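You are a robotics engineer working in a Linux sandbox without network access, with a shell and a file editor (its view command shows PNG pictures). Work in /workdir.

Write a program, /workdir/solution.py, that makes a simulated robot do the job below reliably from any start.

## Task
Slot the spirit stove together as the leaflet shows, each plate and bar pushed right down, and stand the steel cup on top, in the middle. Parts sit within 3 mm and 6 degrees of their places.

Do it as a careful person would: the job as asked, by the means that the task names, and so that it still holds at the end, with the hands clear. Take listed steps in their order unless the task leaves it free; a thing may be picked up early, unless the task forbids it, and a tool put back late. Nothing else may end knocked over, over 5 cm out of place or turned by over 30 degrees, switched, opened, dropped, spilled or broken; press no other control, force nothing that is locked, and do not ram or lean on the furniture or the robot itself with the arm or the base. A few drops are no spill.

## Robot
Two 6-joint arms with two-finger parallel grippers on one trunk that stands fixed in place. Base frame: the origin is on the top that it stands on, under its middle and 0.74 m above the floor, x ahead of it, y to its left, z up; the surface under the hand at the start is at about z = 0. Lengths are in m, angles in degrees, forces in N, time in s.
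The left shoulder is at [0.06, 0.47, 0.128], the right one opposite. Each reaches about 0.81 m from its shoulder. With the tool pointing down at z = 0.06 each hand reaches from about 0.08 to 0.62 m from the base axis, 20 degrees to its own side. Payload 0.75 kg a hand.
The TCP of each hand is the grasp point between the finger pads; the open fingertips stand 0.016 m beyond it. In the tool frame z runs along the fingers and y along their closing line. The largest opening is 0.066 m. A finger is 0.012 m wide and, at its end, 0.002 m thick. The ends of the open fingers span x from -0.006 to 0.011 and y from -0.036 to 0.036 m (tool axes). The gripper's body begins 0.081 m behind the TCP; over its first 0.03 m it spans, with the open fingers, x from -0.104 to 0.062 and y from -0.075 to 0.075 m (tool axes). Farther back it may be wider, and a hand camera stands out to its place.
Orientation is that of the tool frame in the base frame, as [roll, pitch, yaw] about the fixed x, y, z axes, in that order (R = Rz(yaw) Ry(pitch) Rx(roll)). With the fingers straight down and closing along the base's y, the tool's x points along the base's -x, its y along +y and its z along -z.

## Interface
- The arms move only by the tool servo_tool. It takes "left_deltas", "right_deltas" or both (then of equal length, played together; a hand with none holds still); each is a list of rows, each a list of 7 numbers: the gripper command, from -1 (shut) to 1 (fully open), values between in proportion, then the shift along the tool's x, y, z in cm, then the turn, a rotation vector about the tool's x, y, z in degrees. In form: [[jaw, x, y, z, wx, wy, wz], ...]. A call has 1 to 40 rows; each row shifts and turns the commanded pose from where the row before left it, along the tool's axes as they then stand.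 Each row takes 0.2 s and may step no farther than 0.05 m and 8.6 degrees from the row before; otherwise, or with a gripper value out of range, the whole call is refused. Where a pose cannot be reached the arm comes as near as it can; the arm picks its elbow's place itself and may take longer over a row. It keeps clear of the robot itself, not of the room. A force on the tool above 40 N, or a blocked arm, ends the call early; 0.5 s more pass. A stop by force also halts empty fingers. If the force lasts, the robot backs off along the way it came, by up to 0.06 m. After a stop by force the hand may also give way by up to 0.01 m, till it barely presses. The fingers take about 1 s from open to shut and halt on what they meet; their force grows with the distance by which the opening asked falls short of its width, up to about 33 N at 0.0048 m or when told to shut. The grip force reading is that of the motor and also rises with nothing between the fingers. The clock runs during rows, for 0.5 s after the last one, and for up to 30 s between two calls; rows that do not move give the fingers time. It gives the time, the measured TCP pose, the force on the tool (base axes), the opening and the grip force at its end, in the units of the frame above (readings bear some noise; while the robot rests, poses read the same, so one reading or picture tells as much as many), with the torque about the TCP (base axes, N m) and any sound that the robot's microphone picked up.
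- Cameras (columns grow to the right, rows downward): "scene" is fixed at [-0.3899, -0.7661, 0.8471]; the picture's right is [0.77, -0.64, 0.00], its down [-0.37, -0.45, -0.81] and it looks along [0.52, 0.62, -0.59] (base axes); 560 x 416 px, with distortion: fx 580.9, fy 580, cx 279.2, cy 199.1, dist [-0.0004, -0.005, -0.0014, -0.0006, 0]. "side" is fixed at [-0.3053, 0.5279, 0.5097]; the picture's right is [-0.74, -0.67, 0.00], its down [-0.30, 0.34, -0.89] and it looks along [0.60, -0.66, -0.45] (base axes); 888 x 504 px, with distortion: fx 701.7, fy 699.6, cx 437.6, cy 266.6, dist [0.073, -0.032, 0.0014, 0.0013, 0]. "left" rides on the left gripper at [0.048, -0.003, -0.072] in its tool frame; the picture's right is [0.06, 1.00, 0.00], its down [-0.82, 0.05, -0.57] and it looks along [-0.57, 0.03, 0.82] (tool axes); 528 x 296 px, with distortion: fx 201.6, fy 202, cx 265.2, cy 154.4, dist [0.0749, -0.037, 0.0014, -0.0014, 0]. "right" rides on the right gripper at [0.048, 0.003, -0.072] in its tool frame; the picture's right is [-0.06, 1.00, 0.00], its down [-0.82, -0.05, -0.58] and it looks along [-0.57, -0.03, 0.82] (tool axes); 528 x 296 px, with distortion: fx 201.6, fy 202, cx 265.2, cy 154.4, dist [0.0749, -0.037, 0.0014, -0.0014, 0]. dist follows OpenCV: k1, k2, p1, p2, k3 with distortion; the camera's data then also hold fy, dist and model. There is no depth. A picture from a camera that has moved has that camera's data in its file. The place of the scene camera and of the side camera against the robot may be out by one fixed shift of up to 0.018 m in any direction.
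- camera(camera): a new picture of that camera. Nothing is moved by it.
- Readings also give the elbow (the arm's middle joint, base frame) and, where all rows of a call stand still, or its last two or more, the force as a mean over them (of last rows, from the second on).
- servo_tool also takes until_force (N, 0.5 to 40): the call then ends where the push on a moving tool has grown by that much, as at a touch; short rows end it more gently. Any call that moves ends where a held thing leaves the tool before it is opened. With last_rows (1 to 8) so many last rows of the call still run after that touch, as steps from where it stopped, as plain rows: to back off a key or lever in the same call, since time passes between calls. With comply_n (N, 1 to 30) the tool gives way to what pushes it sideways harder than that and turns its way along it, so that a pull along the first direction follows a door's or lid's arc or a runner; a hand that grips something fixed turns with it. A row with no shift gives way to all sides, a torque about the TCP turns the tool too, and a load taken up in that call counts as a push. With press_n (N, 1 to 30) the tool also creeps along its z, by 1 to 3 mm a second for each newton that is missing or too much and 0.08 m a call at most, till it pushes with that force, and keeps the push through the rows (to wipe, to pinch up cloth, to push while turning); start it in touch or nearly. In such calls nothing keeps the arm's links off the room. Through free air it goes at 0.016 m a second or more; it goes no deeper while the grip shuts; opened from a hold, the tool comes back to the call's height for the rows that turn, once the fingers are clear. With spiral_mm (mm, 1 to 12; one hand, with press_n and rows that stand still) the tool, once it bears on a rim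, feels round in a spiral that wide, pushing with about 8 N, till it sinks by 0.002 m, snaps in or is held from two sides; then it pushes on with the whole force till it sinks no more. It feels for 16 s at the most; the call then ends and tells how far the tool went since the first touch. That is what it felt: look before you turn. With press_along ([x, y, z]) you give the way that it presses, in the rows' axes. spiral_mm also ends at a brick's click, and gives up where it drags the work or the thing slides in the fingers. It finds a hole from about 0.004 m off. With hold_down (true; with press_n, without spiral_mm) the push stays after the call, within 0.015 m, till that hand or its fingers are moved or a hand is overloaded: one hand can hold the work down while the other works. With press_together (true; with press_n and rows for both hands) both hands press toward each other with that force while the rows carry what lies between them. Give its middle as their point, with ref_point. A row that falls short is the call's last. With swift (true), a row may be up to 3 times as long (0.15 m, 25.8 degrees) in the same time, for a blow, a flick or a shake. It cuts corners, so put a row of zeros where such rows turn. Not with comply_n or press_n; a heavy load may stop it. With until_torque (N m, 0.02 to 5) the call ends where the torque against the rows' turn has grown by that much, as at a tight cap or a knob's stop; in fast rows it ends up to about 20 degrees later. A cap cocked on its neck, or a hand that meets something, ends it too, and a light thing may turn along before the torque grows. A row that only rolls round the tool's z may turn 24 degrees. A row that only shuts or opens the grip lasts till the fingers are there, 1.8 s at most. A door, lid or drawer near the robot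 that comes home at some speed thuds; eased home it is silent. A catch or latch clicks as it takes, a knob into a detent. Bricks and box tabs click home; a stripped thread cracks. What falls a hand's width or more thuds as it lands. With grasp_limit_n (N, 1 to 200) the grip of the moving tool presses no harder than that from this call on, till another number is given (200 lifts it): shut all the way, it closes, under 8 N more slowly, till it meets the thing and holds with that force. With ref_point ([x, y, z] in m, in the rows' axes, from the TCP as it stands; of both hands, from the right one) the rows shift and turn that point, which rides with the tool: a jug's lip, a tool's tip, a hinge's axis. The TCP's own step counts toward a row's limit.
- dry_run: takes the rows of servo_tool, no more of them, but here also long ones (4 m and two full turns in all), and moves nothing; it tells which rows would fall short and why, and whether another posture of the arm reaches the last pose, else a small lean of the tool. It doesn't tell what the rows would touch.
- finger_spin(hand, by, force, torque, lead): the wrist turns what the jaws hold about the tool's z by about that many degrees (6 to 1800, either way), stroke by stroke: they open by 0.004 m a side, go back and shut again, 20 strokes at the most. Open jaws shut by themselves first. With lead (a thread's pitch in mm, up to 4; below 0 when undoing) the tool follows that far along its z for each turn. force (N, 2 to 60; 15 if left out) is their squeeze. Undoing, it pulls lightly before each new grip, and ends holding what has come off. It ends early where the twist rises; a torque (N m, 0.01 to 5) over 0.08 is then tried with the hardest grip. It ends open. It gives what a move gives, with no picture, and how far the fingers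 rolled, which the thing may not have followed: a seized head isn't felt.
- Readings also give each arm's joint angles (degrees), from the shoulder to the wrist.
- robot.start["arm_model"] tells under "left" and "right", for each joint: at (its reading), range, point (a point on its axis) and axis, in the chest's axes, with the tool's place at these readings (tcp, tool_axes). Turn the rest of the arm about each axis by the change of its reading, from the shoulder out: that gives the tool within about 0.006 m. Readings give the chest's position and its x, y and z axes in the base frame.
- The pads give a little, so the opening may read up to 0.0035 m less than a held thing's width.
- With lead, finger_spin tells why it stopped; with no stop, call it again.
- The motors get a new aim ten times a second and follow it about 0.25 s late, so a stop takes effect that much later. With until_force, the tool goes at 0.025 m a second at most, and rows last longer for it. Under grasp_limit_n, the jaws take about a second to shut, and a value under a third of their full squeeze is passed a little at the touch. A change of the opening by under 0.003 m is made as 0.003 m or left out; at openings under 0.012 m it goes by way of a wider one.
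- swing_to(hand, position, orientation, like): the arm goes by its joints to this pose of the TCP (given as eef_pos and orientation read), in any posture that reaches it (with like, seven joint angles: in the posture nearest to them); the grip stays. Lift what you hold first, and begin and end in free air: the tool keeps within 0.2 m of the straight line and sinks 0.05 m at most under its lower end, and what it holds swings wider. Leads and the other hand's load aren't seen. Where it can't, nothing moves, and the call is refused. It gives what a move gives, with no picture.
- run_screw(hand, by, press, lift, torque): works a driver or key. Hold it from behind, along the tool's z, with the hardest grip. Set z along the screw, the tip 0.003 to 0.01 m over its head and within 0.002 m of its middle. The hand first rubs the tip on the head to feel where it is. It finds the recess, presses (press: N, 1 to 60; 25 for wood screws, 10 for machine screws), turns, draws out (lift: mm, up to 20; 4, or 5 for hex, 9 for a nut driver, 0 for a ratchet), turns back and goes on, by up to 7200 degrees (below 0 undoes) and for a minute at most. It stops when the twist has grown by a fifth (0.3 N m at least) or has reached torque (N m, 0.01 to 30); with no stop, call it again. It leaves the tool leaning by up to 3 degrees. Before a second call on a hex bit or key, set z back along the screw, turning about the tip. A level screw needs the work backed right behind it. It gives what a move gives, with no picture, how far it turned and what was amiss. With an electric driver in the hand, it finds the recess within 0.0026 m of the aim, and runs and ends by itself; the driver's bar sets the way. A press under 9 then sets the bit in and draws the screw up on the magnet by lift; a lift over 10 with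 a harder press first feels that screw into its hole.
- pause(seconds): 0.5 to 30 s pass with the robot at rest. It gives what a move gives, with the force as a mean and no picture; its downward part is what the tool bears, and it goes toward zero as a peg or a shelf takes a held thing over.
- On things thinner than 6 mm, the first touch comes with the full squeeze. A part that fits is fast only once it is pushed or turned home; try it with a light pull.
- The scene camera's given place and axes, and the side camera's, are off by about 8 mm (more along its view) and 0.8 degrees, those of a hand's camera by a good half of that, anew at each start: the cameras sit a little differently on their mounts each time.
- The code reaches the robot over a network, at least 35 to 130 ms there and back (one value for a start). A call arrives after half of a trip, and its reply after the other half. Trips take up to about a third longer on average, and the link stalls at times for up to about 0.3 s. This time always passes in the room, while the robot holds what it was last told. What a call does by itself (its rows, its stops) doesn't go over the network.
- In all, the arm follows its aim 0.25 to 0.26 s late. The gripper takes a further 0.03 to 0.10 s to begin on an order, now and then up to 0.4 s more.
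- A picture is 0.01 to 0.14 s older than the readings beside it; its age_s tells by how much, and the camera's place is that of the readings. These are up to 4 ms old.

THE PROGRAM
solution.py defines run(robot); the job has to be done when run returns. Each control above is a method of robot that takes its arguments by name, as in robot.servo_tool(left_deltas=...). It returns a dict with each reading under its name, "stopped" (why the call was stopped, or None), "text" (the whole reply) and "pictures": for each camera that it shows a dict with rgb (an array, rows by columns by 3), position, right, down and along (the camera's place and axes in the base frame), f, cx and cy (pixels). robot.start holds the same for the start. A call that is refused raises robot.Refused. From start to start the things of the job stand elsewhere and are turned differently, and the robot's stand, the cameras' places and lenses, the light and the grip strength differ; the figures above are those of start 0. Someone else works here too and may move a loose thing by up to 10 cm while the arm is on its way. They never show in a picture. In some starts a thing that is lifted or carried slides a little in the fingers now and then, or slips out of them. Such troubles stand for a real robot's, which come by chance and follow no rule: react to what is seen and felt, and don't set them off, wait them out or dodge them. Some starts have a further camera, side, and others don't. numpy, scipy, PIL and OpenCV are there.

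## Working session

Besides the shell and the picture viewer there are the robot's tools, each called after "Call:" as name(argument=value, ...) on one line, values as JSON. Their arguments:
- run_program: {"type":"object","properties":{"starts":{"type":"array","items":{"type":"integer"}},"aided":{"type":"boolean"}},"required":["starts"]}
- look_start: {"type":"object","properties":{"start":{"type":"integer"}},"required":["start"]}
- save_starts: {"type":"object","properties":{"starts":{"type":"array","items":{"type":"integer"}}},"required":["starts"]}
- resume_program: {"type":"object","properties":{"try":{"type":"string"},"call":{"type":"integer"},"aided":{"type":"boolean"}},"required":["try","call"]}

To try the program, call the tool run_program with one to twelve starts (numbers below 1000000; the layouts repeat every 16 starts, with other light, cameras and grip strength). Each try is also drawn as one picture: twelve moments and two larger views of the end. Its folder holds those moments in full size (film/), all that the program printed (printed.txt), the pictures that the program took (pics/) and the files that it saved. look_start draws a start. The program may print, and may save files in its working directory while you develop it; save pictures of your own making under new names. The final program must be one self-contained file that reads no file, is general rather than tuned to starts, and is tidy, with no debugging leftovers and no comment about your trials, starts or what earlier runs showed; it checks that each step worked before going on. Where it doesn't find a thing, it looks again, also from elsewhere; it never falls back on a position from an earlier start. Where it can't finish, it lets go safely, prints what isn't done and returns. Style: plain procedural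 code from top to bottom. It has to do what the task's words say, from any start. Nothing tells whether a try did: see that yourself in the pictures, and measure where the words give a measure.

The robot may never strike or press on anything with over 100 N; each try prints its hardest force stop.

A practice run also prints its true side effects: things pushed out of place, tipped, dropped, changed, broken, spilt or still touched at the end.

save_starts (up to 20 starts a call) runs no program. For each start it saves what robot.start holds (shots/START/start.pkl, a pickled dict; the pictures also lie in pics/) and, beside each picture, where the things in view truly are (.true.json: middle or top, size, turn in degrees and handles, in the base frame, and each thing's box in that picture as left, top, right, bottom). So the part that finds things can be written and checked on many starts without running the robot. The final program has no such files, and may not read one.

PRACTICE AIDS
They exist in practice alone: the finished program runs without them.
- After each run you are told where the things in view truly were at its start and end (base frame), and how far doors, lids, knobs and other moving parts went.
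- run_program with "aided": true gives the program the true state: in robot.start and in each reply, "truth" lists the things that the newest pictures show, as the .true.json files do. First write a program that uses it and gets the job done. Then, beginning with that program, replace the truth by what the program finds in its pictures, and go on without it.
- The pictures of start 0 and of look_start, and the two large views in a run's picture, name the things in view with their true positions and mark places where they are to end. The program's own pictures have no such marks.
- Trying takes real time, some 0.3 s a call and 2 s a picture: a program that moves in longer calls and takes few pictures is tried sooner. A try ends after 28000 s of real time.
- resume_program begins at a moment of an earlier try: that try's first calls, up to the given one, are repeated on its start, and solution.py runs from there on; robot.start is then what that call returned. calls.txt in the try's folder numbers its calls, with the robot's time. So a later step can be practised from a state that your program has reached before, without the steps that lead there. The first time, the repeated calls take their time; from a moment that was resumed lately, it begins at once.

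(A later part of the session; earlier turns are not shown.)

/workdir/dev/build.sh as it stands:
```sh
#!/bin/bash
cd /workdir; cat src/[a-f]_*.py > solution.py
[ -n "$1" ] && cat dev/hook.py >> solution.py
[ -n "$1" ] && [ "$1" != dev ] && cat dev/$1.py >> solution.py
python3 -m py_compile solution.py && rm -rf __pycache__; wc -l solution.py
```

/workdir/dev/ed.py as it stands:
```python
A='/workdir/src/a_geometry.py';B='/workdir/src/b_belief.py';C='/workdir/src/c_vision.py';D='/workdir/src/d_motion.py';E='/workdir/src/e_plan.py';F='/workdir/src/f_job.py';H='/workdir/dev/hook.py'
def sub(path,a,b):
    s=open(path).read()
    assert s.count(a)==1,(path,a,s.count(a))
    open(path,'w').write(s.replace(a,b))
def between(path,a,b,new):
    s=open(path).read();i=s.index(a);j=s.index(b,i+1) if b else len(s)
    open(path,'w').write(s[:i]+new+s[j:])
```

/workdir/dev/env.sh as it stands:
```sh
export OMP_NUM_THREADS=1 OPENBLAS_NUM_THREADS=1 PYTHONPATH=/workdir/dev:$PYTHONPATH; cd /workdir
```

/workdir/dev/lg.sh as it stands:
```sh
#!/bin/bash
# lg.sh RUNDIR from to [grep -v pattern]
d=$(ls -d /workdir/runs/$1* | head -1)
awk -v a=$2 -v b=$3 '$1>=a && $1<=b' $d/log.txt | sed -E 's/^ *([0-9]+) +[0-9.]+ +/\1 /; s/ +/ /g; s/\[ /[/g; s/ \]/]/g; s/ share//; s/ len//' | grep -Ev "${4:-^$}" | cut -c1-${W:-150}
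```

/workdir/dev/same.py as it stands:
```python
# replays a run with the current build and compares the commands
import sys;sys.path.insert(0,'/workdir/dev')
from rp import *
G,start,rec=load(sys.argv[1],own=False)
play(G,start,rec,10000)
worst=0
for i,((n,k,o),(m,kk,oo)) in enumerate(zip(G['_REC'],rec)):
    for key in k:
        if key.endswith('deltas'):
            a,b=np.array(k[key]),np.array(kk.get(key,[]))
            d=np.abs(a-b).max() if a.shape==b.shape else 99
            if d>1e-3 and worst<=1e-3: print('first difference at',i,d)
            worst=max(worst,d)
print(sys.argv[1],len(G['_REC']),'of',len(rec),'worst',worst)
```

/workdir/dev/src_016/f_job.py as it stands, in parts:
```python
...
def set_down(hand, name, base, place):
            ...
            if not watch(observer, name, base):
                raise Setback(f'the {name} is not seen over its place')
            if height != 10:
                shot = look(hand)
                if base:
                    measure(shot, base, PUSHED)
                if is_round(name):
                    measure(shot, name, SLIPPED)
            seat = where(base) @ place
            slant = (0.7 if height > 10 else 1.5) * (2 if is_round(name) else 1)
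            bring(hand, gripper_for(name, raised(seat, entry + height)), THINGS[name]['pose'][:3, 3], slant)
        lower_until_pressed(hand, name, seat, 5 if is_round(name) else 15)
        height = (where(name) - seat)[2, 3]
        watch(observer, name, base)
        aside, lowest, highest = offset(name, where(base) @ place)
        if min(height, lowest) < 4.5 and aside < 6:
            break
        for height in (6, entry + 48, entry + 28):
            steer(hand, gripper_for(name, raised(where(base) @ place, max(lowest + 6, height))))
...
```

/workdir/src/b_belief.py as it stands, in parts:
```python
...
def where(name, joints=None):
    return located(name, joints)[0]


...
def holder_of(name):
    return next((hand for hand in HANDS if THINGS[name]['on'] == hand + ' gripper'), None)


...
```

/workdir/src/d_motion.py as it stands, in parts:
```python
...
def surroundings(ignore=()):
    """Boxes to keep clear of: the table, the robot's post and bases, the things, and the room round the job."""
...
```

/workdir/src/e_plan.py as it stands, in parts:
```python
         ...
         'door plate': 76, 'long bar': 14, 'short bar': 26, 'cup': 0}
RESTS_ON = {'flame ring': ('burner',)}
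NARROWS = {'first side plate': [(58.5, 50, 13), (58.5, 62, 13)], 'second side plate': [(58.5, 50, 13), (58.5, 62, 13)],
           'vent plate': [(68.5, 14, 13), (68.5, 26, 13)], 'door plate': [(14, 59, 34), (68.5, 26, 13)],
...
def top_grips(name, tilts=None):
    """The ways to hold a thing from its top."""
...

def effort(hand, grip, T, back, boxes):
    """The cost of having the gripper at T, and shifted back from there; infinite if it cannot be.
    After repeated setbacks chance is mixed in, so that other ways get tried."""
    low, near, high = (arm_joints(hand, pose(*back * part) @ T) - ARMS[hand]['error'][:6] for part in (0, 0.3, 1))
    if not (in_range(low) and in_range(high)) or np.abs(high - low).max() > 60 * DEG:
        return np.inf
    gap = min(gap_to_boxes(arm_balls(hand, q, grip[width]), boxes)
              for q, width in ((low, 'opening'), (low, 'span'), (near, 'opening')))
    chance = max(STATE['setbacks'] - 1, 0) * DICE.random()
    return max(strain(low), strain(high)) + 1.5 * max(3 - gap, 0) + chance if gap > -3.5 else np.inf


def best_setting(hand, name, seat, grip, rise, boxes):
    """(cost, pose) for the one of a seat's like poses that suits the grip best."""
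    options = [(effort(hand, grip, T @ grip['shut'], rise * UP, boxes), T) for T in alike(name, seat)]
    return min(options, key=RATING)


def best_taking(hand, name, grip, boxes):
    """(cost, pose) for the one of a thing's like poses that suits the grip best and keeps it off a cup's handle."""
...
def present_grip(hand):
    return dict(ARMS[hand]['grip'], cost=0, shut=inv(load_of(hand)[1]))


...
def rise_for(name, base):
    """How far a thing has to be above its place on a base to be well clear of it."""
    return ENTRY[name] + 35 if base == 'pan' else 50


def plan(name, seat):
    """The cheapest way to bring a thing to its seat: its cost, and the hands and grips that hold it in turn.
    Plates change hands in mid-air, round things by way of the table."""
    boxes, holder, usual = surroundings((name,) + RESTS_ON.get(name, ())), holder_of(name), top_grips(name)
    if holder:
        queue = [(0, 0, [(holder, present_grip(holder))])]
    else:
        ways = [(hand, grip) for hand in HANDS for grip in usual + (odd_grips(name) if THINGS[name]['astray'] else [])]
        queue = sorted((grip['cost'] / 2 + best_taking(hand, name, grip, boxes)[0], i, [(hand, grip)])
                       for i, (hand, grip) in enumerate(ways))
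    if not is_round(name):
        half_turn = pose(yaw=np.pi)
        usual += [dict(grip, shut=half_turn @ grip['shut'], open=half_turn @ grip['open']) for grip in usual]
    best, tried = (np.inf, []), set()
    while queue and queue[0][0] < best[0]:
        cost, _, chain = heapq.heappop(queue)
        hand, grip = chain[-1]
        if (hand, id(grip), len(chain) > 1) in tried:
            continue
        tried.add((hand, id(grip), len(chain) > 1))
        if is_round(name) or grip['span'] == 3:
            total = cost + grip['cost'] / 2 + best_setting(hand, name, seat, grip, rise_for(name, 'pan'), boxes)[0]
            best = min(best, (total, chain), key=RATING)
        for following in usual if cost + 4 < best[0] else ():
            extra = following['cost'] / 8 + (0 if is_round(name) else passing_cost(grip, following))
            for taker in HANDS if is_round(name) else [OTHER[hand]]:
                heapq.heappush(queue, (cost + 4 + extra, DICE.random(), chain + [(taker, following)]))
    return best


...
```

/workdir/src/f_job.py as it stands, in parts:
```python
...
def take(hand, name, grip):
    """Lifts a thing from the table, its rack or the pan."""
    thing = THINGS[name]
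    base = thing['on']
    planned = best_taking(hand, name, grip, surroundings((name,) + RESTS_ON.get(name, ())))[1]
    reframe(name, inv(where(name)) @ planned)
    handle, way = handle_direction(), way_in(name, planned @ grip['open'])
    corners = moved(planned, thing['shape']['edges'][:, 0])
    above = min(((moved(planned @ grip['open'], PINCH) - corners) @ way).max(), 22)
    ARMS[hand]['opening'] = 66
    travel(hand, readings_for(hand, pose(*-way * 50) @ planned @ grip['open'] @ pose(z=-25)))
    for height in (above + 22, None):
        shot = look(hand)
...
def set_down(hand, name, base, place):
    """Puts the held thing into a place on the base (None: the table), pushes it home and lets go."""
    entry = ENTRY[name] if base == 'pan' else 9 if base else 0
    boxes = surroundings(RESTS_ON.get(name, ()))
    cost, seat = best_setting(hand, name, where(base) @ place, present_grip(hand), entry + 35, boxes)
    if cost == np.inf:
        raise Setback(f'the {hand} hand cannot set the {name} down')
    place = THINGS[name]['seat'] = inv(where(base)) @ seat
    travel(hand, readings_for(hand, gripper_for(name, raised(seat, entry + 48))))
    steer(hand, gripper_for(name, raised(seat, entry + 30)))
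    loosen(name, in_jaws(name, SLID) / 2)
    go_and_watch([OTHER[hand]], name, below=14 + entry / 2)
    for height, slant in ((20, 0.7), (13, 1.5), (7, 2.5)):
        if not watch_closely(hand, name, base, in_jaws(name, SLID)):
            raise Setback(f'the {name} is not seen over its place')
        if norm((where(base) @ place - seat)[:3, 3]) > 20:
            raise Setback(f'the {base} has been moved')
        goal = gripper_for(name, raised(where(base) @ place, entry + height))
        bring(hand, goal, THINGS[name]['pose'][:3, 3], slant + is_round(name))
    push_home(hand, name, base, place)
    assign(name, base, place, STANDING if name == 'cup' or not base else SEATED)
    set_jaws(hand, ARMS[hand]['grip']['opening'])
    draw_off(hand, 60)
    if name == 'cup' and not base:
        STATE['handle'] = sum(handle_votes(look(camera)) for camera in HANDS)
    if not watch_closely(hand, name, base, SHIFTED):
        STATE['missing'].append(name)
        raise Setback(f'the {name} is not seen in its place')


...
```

```bash
cd /workdir; for s in 120 121 122 123 124 125; do echo "== $s"; grep -h "DROP\|SPOILT\|FOUND\|LOST\|SETBACK\|put_aside\| plan \(burner\|flame\)\|TRUE \(spirit\|flame\|long\|steel\)" runs/029_start$s/log.txt | sed -E 's/^ *([0-9]+) +[0-9.]+ +/\1 /; s/ +/ /g; s/\[ /[/g; s/ P \[[^]]*\]//; s/ span [0-9.]+ skew 0//g; s/ z\[/ z[/g' | awk '/TRUE/{if($1<60)next; if(prev&&$1-pn<14&&$3==p3)next; prev=1;pn=$1;p3=$3} {print}' | cut -c1-130; done | head -190
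```

```text
== 120
61 TRUE spirit burner [370. 104. 21.] yaw 85.0 tilt 1 [2. 41.]
63 DROP burner tilt 88.34666666666666 [156.7 -174. 47.8]
80 FOUND burner on None mid [196. -51.1 18.4] tilt 179 yaw -0
80 SPOILT
80 plan burner cost 0.4 right [0. 0. 17.] z[0.3 0. -1. ]
95 TRUE spirit burner [195. -56. 23.] yaw 81.0 tilt 180 [3. 42.]
97 plan burner cost 0.0 right [-0.3 0. 19.3] z[0.3 0. -1. ]
104 SETBACK the burner is not seen over its place
105 plan burner cost 0.0 right [-0.3 0. 19.3] z[0.3 0. -1. ]
112 TRUE spirit burner [321. -24. 67.] yaw 73.0 tilt 150 [33. 101.]
113 SETBACK the right arm does not reach
114 plan burner cost 0.3 right [3.7 3.6 20.4] z[-0.3 -0. -1. ]
127 TRUE spirit burner [317. -22. 47.] yaw 162.0 tilt 176 [25. 69.]
142 TRUE spirit burner [316. -22. 25.] yaw 162.0 tilt 179 [6. 45.]
148 SETBACK the burner does not go down
151 > put_aside right
156 TRUE spirit burner [143. 1. 36.] yaw 25.0 tilt 179 [17. 56.]
182 FOUND burner on None mid [143. 4.5 15.9] tilt 178 yaw 30
182 plan burner cost 19.4 left [5. 0. 23.9] z[0.5 0. 0.9] > right [0. 0. 16.] z[0. 0. -1.]
194 TRUE spirit burner [143. 2. 19.] yaw 24.0 tilt 180 [0. 38.]
197 plan burner cost 4.2 left [5.1 0. 23.5] z[0.5 0. 0.9] > right [0. 0. 16.] z[0. 0. -1.]
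197 > put_aside left
208 TRUE spirit burner [153. 1. 33.] yaw -89.0 tilt 100 [-10. 75.]
228 FOUND burner on None mid [162.6 -1.2 26.2] tilt 90 yaw -30
228 plan burner cost 14.0 right [10. 0. 15.2] z[1. 0. 0.] > right [0. 0. 16.] z[0. 0. -1.]
239 TRUE spirit burner [161. -5. 27.] yaw -77.0 tilt 90 [-11. 66.]
244 plan burner cost 4.3 right [10.6 0. 15.3] z[1. 0. 0.] > right [0. 0. 16.] z[0. 0. -1.]
244 > put_aside right
253 TRUE spirit burner [145. -8. 37.] yaw -79.0 tilt 40 [-3. 77.]
273 FOUND burner on None mid [166.8 -31.5 18.7] tilt 0 yaw 0
273 plan burner cost 0.3 right [0. 0. 16.] z[0. 0. -1.]
284 TRUE spirit burner [165. -35. 19.] yaw -116.0 tilt 0 [0. 38.]
287 plan burner cost 0.4 right [0.5 0. 15.3] z[-0. 0. -1.]
300 TRUE spirit burner [322. -24. 47.] yaw -158.0 tilt 0 [28. 66.]
335 TRUE flame ring [436. 282. 8.] yaw -43.0 tilt 0 [0. 16.]
339 DROP flame ring tilt 111.69333333333333 [393.2 268. 61.3]
356 FOUND flame ring on None mid [383.7 232.7 8.1] tilt 0 yaw -0
356 plan flame ring cost 0.4 left [0. 0. 6.] z[0.3 0. -1. ]
368 TRUE flame ring [386. 228. 9.] yaw 173.0 tilt 180 [1. 17.]
370 plan flame ring cost 0.0 left [-0.3 0. 5.1] z[0.3 0. -1. ]
383 TRUE flame ring [321. -27. 64.] yaw 146.0 tilt 180 [56. 72.]
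394 TRUE spirit burner [321. -26. 25.] yaw -158.0 tilt 0 [6. 44.]
394 TRUE flame ring [321. -27. 44.] yaw 147.0 tilt 179 [36. 53.]
395 TRUE spirit burner [321. -27. 25.] yaw -159.0 tilt 0 [6. 44.]
395 TRUE flame ring [321. -28. 44.] yaw 146.0 tilt 180 [36. 52.]
== 121
60 TRUE spirit burner [405. 281. 20.] yaw -14.0 tilt 0 [1. 39.]
63 DROP burner tilt 89.04 [155.6 268.9 54.9]
80 FOUND burner on None mid [221.9 240.6 25.7] tilt 132 yaw 59
80 plan burner cost 13.1 left [10. 0. 15.2] z[1. 0. 0.] > left [0. 0. 16.] z[0. 0. -1.]
92 TRUE spirit burner [213. 247. 30.] yaw -147.0 tilt 130 [-9. 68.]
94 plan burner cost 4.0 left [11.4 0. 14.8] z[1. 0. -0.] > left [0. 0. 16.] z[0. 0. -1.]
94 > put_aside left
106 TRUE spirit burner [143. 3. 32.] yaw 20.0 tilt 38 [-2. 65.]
124 FOUND burner on None mid [179.9 -1.7 18.9] tilt 0 yaw 0
124 plan burner cost 0.0 left [0. 0. 16.] z[0. 0. -1.]
135 TRUE spirit burner [174. 0. 19.] yaw -21.0 tilt 0 [0. 38.]
138 plan burner cost 0.0 left [0.5 0. 15.9] z[-0. 0. -1.]
149 TRUE spirit burner [225. 150. 52.] yaw -7.0 tilt 0 [33. 71.]
187 TRUE flame ring [259. -5. 8.] yaw 106.0 tilt 1 [0. 17.]
190 DROP flame ring tilt 96.63333333333334 [392.2 -18.7 55.9]
207 FOUND flame ring on None mid [424.6 -14.9 8. ] tilt 0 yaw -0
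207 plan flame ring cost 1.3 right [0. 0. 6.9] z[0.5 0. -0.9]
218 TRUE flame ring [419. -12. 8.] yaw -48.0 tilt 0 [0. 16.]
221 plan flame ring cost 0.0 right [0. 0. 5.9] z[0.5 0. -0.9]
233 TRUE flame ring [223. 151. 74.] yaw -18.0 tilt 0 [66. 82.]
246 TRUE spirit burner [223. 150. 25.] yaw -6.0 tilt 0 [6. 44.]
246 TRUE flame ring [224. 150. 44.] yaw -17.0 tilt 1 [36. 53.]
== 122
60 TRUE spirit burner [453. 285. 19.] yaw 52.0 tilt 0 [0. 39.]
63 DROP burner tilt 88.48 [404.7 276.2 55.7]
64 TRUE flame ring [408. 156. 8.] yaw 35.0 tilt 0 [0. 16.]
65 TRUE spirit burner [339. 214. 28.] yaw 121.0 tilt 90 [-4. 60.]
80 FOUND burner on None mid [344.9 210.7 27.5] tilt 91 yaw -152
80 SPOILT
80 plan burner cost 0.1 left [0. 0. 16.] z[0. 0. -1.]
90 TRUE spirit burner [339. 214. 27.] yaw 121.0 tilt 90 [-5. 60.]
92 SETBACK the jaws shut to 60 mm on the burner
108 FOUND burner on None mid [344.8 212.1 27.6] tilt 90 yaw 120
108 plan burner cost 6.1 left [6.2 0. 20. ] z[0.9 0. -0.5]
120 TRUE spirit burner [337. 216. 28.] yaw 120.0 tilt 90 [-5. 62.]
122 plan burner cost 0.3 left [6.8 0. 18.8] z[0.9 0. -0.5]
135 TRUE spirit burner [239. 131. 45.] yaw -19.0 tilt 0 [26. 65.]
168 TRUE steel cup [459. 18. 35.] yaw -65.0 tilt 0 [0. 70.]
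171 SETBACK the left fingers met something
187 TRUE flame ring [407. 158. 8.] yaw 35.0 tilt 1 [0. 17.]
190 DROP flame ring tilt 89.80666666666667 [385.5 188.5 52.1]
207 FOUND flame ring on None mid [382.7 176.8 25.8] tilt 89 yaw 119
207 plan flame ring cost 4.5 left [3.8 0. 8.3] z[0.8 0. -0.6]
219 SETBACK the left fingers met something
223 plan flame ring cost 4.9 left [3.8 0. 8.3] z[0.8 0. -0.6]
233 TRUE spirit burner [239. 131. 25.] yaw -17.0 tilt 0 [6. 44.]
233 SETBACK the left fingers met something
237 plan flame ring cost 5.7 left [3.8 0. 8.3] z[0.8 0. -0.6]
247 SETBACK the left fingers met something
251 plan flame ring cost 6.0 left [3.8 0. 8.3] z[0.8 0. -0.6]
263 SETBACK the left fingers met something
267 plan flame ring cost 6.3 left [3.8 0. 8.3] z[0.8 0. -0.6]
278 TRUE flame ring [379. 180. 26.] yaw -62.0 tilt 90 [0. 51.]
279 TRUE spirit burner [239. 132. 25.] yaw -15.0 tilt 0 [6. 44.]
279 TRUE flame ring [378. 182. 26.] yaw 166.0 tilt 90 [0. 51.]
281 plan flame ring cost 0.7 left [2.7 0. 8.7] z[0.8 0. -0.6]
294 TRUE flame ring [240. 130. 67.] yaw -165.0 tilt 2 [58. 76.]
== 123
60 TRUE spirit burner [468. 139. 20.] yaw -112.0 tilt 1 [0. 40.]
64 DROP burner tilt 89.88 [203.3 167.7 54.1]
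65 TRUE long pot bar [337. 164. 25.] yaw 4.0 tilt 0 [12. 38.]
65 TRUE spirit burner [237. 139. 19.] yaw 18.0 tilt 0 [0. 38.]
81 FOUND burner on None mid [239.2 138. 19. ] tilt 0 yaw 0
81 plan burner cost 0.1 left [0. 0. 16.] z[0. 0. -1.]
93 TRUE spirit burner [237. 139. 21.] yaw 18.0 tilt 0 [1. 40.]
95 plan burner cost 0.0 left [-1.1 0. 14.1] z[-0. 0. -1.]
108 TRUE spirit burner [269. 3. 47.] yaw 37.0 tilt 0 [28. 66.]
145 TRUE flame ring [483. -27. 8.] yaw 65.0 tilt 1 [0. 17.]
148 DROP flame ring tilt 89.57333333333334 [151.4 -149.6 43.8]
165 FOUND flame ring on None mid [231.9 -132.6 7.8] tilt 0 yaw 0
165 plan flame ring cost 0.0 right [0. 0. 5.] z[0. 0. -1.]
176 TRUE flame ring [230. -132. 8.] yaw 73.0 tilt 180 [0. 16.]
179 plan flame ring cost 0.0 right [0. 0. 2.8] z[-0. 0. -1.]
190 TRUE flame ring [268. 5. 73.] yaw 77.0 tilt 180 [65. 81.]
204 TRUE spirit burner [269. 5. 25.] yaw 37.0 tilt 1 [6. 45.]
204 TRUE flame ring [270. 5. 45.] yaw 76.0 tilt 179 [36. 53.]
210 TRUE spirit burner [269. 5. 25.] yaw 37.0 tilt 0 [6. 44.]
210 TRUE flame ring [269. 5. 44.] yaw 76.0 tilt 180 [36. 52.]
== 124
60 TRUE spirit burner [462. 307. 21.] yaw 87.0 tilt 1 [2. 40.]
63 DROP burner tilt 72.55333333333334 [350.5 143.3 53.6]
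80 FOUND burner on None mid [319.5 103.1 28.7] tilt 129 yaw -29
80 SPOILT
80 plan burner cost 0.2 left [0. 0. 16.] z[0. 0. -1.]
91 TRUE spirit burner [323. 103. 27.] yaw -33.0 tilt 128 [-11. 65.]
94 plan burner cost 0.0 left [-1.3 0. 13.8] z[-0. 0. -1.]
101 SETBACK the burner is not seen over its place
102 plan burner cost 0.0 left [-1.3 0. 13.8] z[-0. 0. -1.]
105 TRUE spirit burner [221. 87. 63.] yaw -108.0 tilt 98 [28. 99.]
109 SETBACK the burner is not seen over its place
110 plan burner cost 0.2 left [-1.3 0. 13.8] z[-0. 0. -1.]
121 TRUE spirit burner [221. 94. 52.] yaw 155.0 tilt 80 [18. 85.]
122 SETBACK the burner is not seen over its place
123 > put_aside left
151 FOUND burner on None mid [128.1 -45.5 28.2] tilt 90 yaw 33
151 plan burner cost 14.4 right [6.2 0. 20. ] z[0.9 0. -0.5] > left [0. 0. 17.] z[0.3 0. -1. ]
163 TRUE spirit burner [131. -44. 28.] yaw -66.0 tilt 90 [-2. 58.]
166 SETBACK the burner has slipped from the right hand
180 FOUND burner on None mid [163.5 -18.1 19.1] tilt 0 yaw 0
180 plan burner cost 0.9 left [0. 0. 16.] z[0. 0. -1.]
193 TRUE spirit burner [165. -15. 20.] yaw -173.0 tilt 1 [1. 40.]
195 plan burner cost 0.3 left [-0.3 0. 14.1] z[0. 0. -1.]
208 TRUE spirit burner [222. 88. 45.] yaw 151.0 tilt 0 [26. 64.]
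242 TRUE flame ring [432. 170. 8.] yaw -70.0 tilt 0 [0. 16.]
246 DROP flame ring tilt 84.32 [386.7 149.4 53.6]
269 LOST flame ring on None mid [379.5 147.6 8. ] tilt 0 yaw 0
307 FOUND flame ring on None mid [425.2 -55.1 24.5] tilt 89 yaw -76
307 plan flame ring cost 14.3 right [10. 0. 6.4] z[1. 0. 0.] > left [0. 0. 5.] z[0. 0. -1.]
318 TRUE flame ring [426. -57. 27.] yaw 102.0 tilt 90 [-4. 58.]
321 plan flame ring cost 4.0 right [12.6 0. 7.2] z[1. 0. 0.] > left [0. 0. 5.] z[0. 0. -1.]
321 > put_aside right
333 TRUE flame ring [144. -36. 8.] yaw 48.0 tilt 0 [0. 16.]
350 FOUND flame ring on None mid [142.4 -35.6 7.9] tilt 0 yaw 0
350 plan flame ring cost 0.0 left [0. 0. 5.] z[0. 0. -1.]
362 TRUE flame ring [143. -36. 8.] yaw 48.0 tilt 0 [0. 16.]
365 plan flame ring cost 0.0 left [0. 0. 4.6] z[0. 0. -1.]
376 TRUE flame ring [221. 91. 73.] yaw 57.0 tilt 2 [64. 82.]
390 TRUE spirit burner [220. 91. 25.] yaw 150.0 tilt 1 [6. 45.]
395 TRUE flame ring [219. 90. 44.] yaw 57.0 tilt 0 [36. 52.]
== 125
60 TRUE spirit burner [405. 408. 21.] yaw 82.0 tilt 1 [2. 41.]
63 DROP burner tilt 93.51333333333334 [302.5 136.8 56.5]
64 TRUE steel cup [394. 141. 35.] yaw -43.0 tilt 0 [0. 70.]
80 FOUND burner on None mid [338. 111.7 18.9] tilt 0 yaw 0
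80 plan burner cost 0.2 left [0. 0. 16.] z[0. 0. -1.]
92 TRUE spirit burner [335. 114. 20.] yaw -135.0 tilt 1 [1. 39.]
94 plan burner cost 0.0 left [-1.2 0. 14.7] z[-0. 0. -1.]
107 TRUE spirit burner [179. 230. 46.] yaw -89.0 tilt 1 [27. 66.]
134 TRUE flame ring [419. 240. 8.] yaw -101.0 tilt 0 [0. 16.]
136 SETBACK the flame ring is not where it was
152 TRUE flame ring [441. 224. 9.] yaw -100.0 tilt 1 [1. 17.]
155 DROP flame ring tilt 82.85333333333332 [280.2 325.6 49.7]
172 FOUND flame ring on None mid [328.4 298.8 7.8] tilt 0 yaw 0
172 plan flame ring cost 0.0 left [0. 0. 5.] z[0. 0. -1.]
184 TRUE flame ring [324. 301. 10.] yaw -141.0 tilt 180 [2. 18.]
186 plan flame ring cost 0.0 left [-0.1 0. 4.9] z[0. 0. -1.]
199 TRUE flame ring [178. 230. 65.] yaw 176.0 tilt 180 [57. 73.]
216 TRUE flame ring [177. 230. 44.] yaw 176.0 tilt 180 [36. 52.]
```

```bash
cd /workdir; W=170 dev/lg.sh 029_start122 160 172 'fit|draw'; echo; W=170 dev/lg.sh 029_start122 207 281 'fit|draw|recover|travel'; grep -h -B6 "met something" runs/02[2-8]*/log.txt | cut -c1-150
```

```text
161 travel left q [-64.2 34.1 81.1 51.2 88.4 -122.] at [389.5 144.2 87.9] err [-1.6 0.1 0.5]
164 steer left z 51.0 err [-0.1 -1. -0.5] rot [-0.3 -0. -0.2] Fz 1.6 w 65.9
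167 nudge left [2.2 1.6 -8.5] got [2.5 0.2 -5.9] rot [-0.4 -0.2 -0.5] z 43.6 Fz 5.0 w 65.9
168 TRUE steel cup [459. 18. 35.] P [222. -110.1] yaw -65.0 tilt 0 [0. 70.]
168 nudge left [-0.2 0.9 -10.6] got [0.2 0.9 -9.1] rot [0.3 -0.3 -0.2] z 34.5 Fz 6.7 w 65.9
169 TRUE steel cup [460. 17. 35.] P [223. -111.1] yaw -65.0 tilt 0 [0. 70.]
169 nudge left [-0.4 0.4 -9.4] got [1.3 -1.5 -2.1] rot [-0.9 -1.3 0.4] z 32.4 Fz 11.2 w 65.9
170 TRUE steel cup [461. 17. 35.] P [224. -111.1] yaw -65.0 tilt 0 [0. 70.]
170 nudge left [-1.3 1.4 -11.1] got [1.4 -1. -2.4] rot [-1. -1.8 0.2] z 30.0 Fz 17.9 w 65.9
171 steer left z 21.3 err [2. -2.6 11.] rot [-1.5 -1.8 0.7] Fz 21.3 w 65.9
171 SETBACK the left fingers met something
171 > recover

207 search 4 0.68 flame ring on None mid [382.4 176.9 26.3] tilt 89 yaw 119
207 FOUND flame ring on None mid [382.7 176.8 25.8] tilt 89 yaw 119
207 plan flame ring cost 4.5 left [3.8 0. 8.3] z[0.8 0. -0.6] span 51 skew 0
207 > take left flame ring
211 steer left z 65.9 err [-1.2 -1.4 3.8] rot [-0.3 -0.4 0.1] Fz 5.4 w 65.9
214 steer left z 58.1 err [-0. -0.6 1.2] rot [-0.3 0.1 -0.2] Fz 5.0 w 65.9
215 nudge left [4.4 3.1 -7.4] got [3.8 2.5 -7.6] rot [0.5 -0.1 -0.] z 51.7 Fz 4.7 w 65.9
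216 nudge left [8.7 4.7 -11.5] got [9.6 4.6 -11.6] rot [-0.1 -0.1 0.1] z 40.1 Fz 5.4 w 65.9
217 nudge left [5.7 3.4 -8.6] got [3.1 -0. -4.9] rot [-0.3 0.1 -0.3] z 35.3 Fz 11.6 w 65.9
218 nudge left [1.4 2.2 -3.6] got [0.4 -0.6 -0.4] rot [-0.1 0.2 -0.2] z 34.8 Fz 15.8 w 65.9
219 nudge left [1.2 2.6 -3.1] got [0. -0.3 -0.2] rot [-0.1 -0. -0.1] z 34.6 Fz 20.4 w 65.9
219 SETBACK the left fingers met something
221 steer left z 39.5 err [-0.3 3.2 -5.5] rot [0.1 0.2 1.] Fz 1.8 w 65.9
222 steer left z 49.5 err [4.5 6.7 -9.3] rot [1.2 0. 1.] Fz -9.3 w 65.9
223 steer left z 84.5 err [0.9 1.3 0.] rot [0.1 0.1 0.1] Fz -8.2 w 65.9
223 plan flame ring cost 4.9 left [3.8 0. 8.3] z[0.8 0. -0.6] span 51 skew 0
223 > take left flame ring
227 steer left z 64.3 err [-1. -0.9 3.4] rot [-0.3 -0.3 -0.] Fz 5.5 w 65.9
230 nudge left [7. 1.7 -10.] got [6.4 2.5 -11.1] rot [0.5 0.3 0.] z 55.8 Fz 5.1 w 65.9
231 nudge left [5.6 0.4 -4.9] got [5.1 1.3 -4.8] rot [-0. -0. 0.] z 50.9 Fz 5.4 w 65.9
232 nudge left [10.3 0.9 -11.3] got [8.5 1.6 -11.2] rot [0.1 0. -0.1] z 39.7 Fz 6.6 w 65.9
233 TRUE spirit burner [239. 131. 25.] P [0. -1.] yaw -17.0 tilt 0 [6. 44.]
233 nudge left [8.4 0.6 -8.3] got [4.3 -6.4 -0.3] rot [-0.7 -0.2 -1.3] z 39.4 Fz 19.5 w 65.9
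233 SETBACK the left fingers met something
235 steer left z 44.4 err [5.2 6.8 -4.9] rot [0. 0. 1.7] Fz -1.8 w 65.9
236 steer left z 54.4 err [0.2 3.3 -9.8] rot [1.2 0.7 0.1] Fz -9.5 w 65.9
237 steer left z 89.4 err [-0.8 0.4 -0.1] rot [0.1 -0.1 -0.1] Fz -8.2 w 65.9
237 plan flame ring cost 5.7 left [3.8 0. 8.3] z[0.8 0. -0.6] span 51 skew 0
237 > take left flame ring
241 steer left z 64.4 err [-0.4 -1. 2.8] rot [-0.3 -0.2 0.] Fz 5.9 w 65.9
244 nudge left [6.7 1.5 -9.] got [6.7 1.2 -8.9] rot [0. 0.1 0.] z 57.0 Fz 5.6 w 65.9
245 nudge left [5.2 1.1 -6.] got [4.6 0.8 -6.2] rot [0.1 -0.1 0.1] z 50.7 Fz 4.3 w 65.9
246 nudge left [10.1 2. -11.1] got [10.4 2.1 -11.] rot [-0.1 0. -0.3] z 39.8 Fz 5.9 w 65.9
247 nudge left [7.1 1.4 -8.4] got [2.5 -4. 0.1] rot [-0.6 -0.4 -1.2] z 39.9 Fz 20.4 w 65.9
247 SETBACK the left fingers met something
249 steer left z 45.1 err [0.2 1.6 -6.1] rot [-0.1 0.3 0.6] Fz -0.3 w 65.9
250 steer left z 55.1 err [4.4 7.2 -7.5] rot [1.2 0.1 1.] Fz -9.0 w 65.9
251 steer left z 90.1 err [-0.2 -1.3 0.4] rot [-0.1 0.2 0.2] Fz -8.5 w 65.9
251 plan flame ring cost 6.0 left [3.8 0. 8.3] z[0.8 0. -0.6] span 51 skew 0
251 > take left flame ring
255 steer left z 65.9 err [-2.2 -1.1 0.7] rot [0. 0. -0.2] Fz 5.8 w 65.9
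258 nudge left [7.8 3.6 -7.8] got [8.2 3.3 -7.3] rot [0. -0. 0.] z 58.6 Fz 5.3 w 65.9
259 nudge left [4.2 2.5 -6.8] got [5.1 2.3 -6.6] rot [-0.1 -0.1 0.] z 52.0 Fz 6.7 w 65.9
260 nudge left [7.7 4.6 -11.9] got [7.7 4.2 -11.7] rot [-0. -0.1 0.1] z 40.3 Fz 6.0 w 65.9
261 nudge left [5.8 3.5 -8.8] got [3.5 -0.4 -5.2] rot [-0.3 0. -0.6] z 35.1 Fz 13.5 w 65.9
262 nudge left [1.2 2.5 -3.6] got [0.2 -0.6 -0.3] rot [-0.2 0.1 -0.3] z 34.8 Fz 16.3 w 65.9
263 nudge left [1.1 2.9 -3.2] got [-0.4 0.4 -0.4] rot [-0.1 0.2 0.3] z 34.4 Fz 20.5 w 65.9
263 SETBACK the left fingers met something
265 steer left z 39.1 err [-0.3 2.9 -4.3] rot [0.2 -0.1 1.1] Fz 4.2 w 65.9
266 steer left z 49.1 err [3.8 6.4 -11.1] rot [1.2 0.5 1.] Fz -8.7 w 65.9
267 steer left z 84.1 err [1. 0.8 0.5] rot [0.1 0. 0.1] Fz -8.5 w 65.9
267 plan flame ring cost 6.3 left [3.8 0. 8.3] z[0.8 0. -0.6] span 51 skew 0
267 > take left flame ring
271 steer left z 64.6 err [-0.6 -0.7 1.1] rot [0. -0.1 -0.2] Fz 5.1 w 65.9
274 nudge left [4.9 5. -8.3] got [4.7 4.6 -8.6] rot [-0.1 -0.1 0.2] z 56.6 Fz 5.2 w 65.9
275 nudge left [3.8 3.9 -5.7] got [3.8 4. -5.4] rot [-0. -0. 0.1] z 51.2 Fz 3.9 w 65.9
276 nudge left [7. 7. -11.6] got [7.9 6.8 -11.4] rot [-0. -0.1 0.] z 39.8 Fz 6.2 w 65.9
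277 nudge left [4.5 5.3 -8.5] got [4.7 3.5 -7.6] rot [-0.4 0.5 0.] z 32.2 Fz 10.1 w 65.9
278 TRUE flame ring [379. 180. 26.] P [139.1 50.4] yaw -62.0 tilt 90 [0. 51.]
278 jaws left 0 -> 48.6
279 TRUE spirit burner [239. 132. 25.] P [0. 0.] yaw -15.0 tilt 0 [6. 44.]
279 TRUE flame ring [378. 182. 26.] P [138.1 52.4] yaw 166.0 tilt 90 [0. 51.]
279 steer left z 36.9 err [-1.3 2. -4.9] rot [0.5 0.4 0.3] Fz -5.3 w 48.6
280 TRUE flame ring [379. 182. 38.] P [139.1 52.4] yaw -54.0 tilt 90 [12. 64.]
280 steer left z 46.9 err [-0. 1.4 -2.7] rot [0.3 0.1 0.1] Fz -8.6 w 48.6
281 TRUE flame ring [379. 180. 75.] P [139.1 50.4] yaw -43.0 tilt 90 [50. 101.]
281 steer left z 81.9 err [0.4 0.5 -0.2] rot [0.2 -0.1 0.] Fz -8.4 w 48.6
281 plan flame ring cost 0.7 left [2.7 0. 8.7] z[0.8 0. -0.6] span 51 skew 0
281 > set_down left flame ring pan
275  414.1     fit left/first side plate share 0.67 len 1146 tw [ 0.  -0.1  0.6  0.4 -0.4 -0.3] chi 7
276  415.2     nudge left [-2.7  5.  -9.6] got [-2.8  4.9 -9.1] rot [-0.1 -0.1  0. ] z 37.4 Fz 6.0 w 17.0
277  416.4     nudge left [-1.   3.7 -7.5] got [ 0.4  3.7 -8.2] rot [ 0.6 -0.1  0.4] z 29.3 Fz 6.1 w 17.0
278  417.3     nudge left [-1.7  3.4 -6.3] got [-1.   2.9 -5.3] rot [-0.1 -0.3 -0.1] z 23.9 Fz 6.7 w 17.0
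279  418.1     nudge left [-1.3  2.  -4.3] got [ 0.1  0.2 -0.7] rot [-0.2 -0.1 -0.1] z 23.3 Fz 17.6 w 17.3
280  418.8     nudge left [-1.2  1.2 -3.6] got [-0.1 -0.   0. ] rot [-0.2 -0.3 -0.2] z 23.3 Fz 21.1 w 17.1
280  418.8 SETBACK the left fingers met something
```

```bash
cd /workdir; . dev/env.sh; python3 - <<'E'
import sys; sys.path.insert(0,'dev')
from ed import *
sub(E,"""RESTS_ON = {'flame ring': ('burner',)}
""","")
sub(E,"def effort(hand, grip, T, back, boxes):",'''def obstacles(name, T):
    """What is in the way at a thing that has the pose T. The burner is not, if the flame ring is on it."""
    on_burner = name == 'flame ring' and norm((T - where('burner'))[:2, 3]) < 65
    return surroundings([name, 'burner'] if on_burner else [name])


def effort(hand, grip, T, back, boxes):''')
sub(E,"""    boxes, holder, usual = surroundings((name,) + RESTS_ON.get(name, ())), holder_of(name), top_grips(name)
""","""    here, there, holder, usual = obstacles(name, where(name)), obstacles(name, seat), holder_of(name), top_grips(name)
""")
sub(E,"best_taking(hand, name, grip, boxes)[0], i,","best_taking(hand, name, grip, here)[0], i,")
sub(E,"rise_for(name, 'pan'), boxes)[0]","rise_for(name, 'pan'), there)[0]")
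sub(F,"surroundings((name,) + RESTS_ON.get(name, ())))[1]","obstacles(name, where(name)))[1]")
sub(F,"""    boxes = surroundings(RESTS_ON.get(name, ()))
    cost, seat = best_setting(hand, name, where(base) @ place, present_grip(hand), entry + 35, boxes)
""","""    seat = where(base) @ place
    cost, seat = best_setting(hand, name, seat, present_grip(hand), entry + 35, obstacles(name, seat))
""")
E
grep -n RESTS_ON src/*.py dev/hook.py; dev/build.sh dev; awk 'length>120{print NR": "$0}' src/*.py;  python3 dev/same.py 028_start40 | tail -3 & python3 dev/same.py 028_start46 | tail -3; wait
```

```text
1999 solution.py
028_start46 597 of 597 worst 0
028_start40 603 of 603 worst 0
```

```bash
cd /workdir; cp -r src dev/src_030
```

```text
(no output)
```

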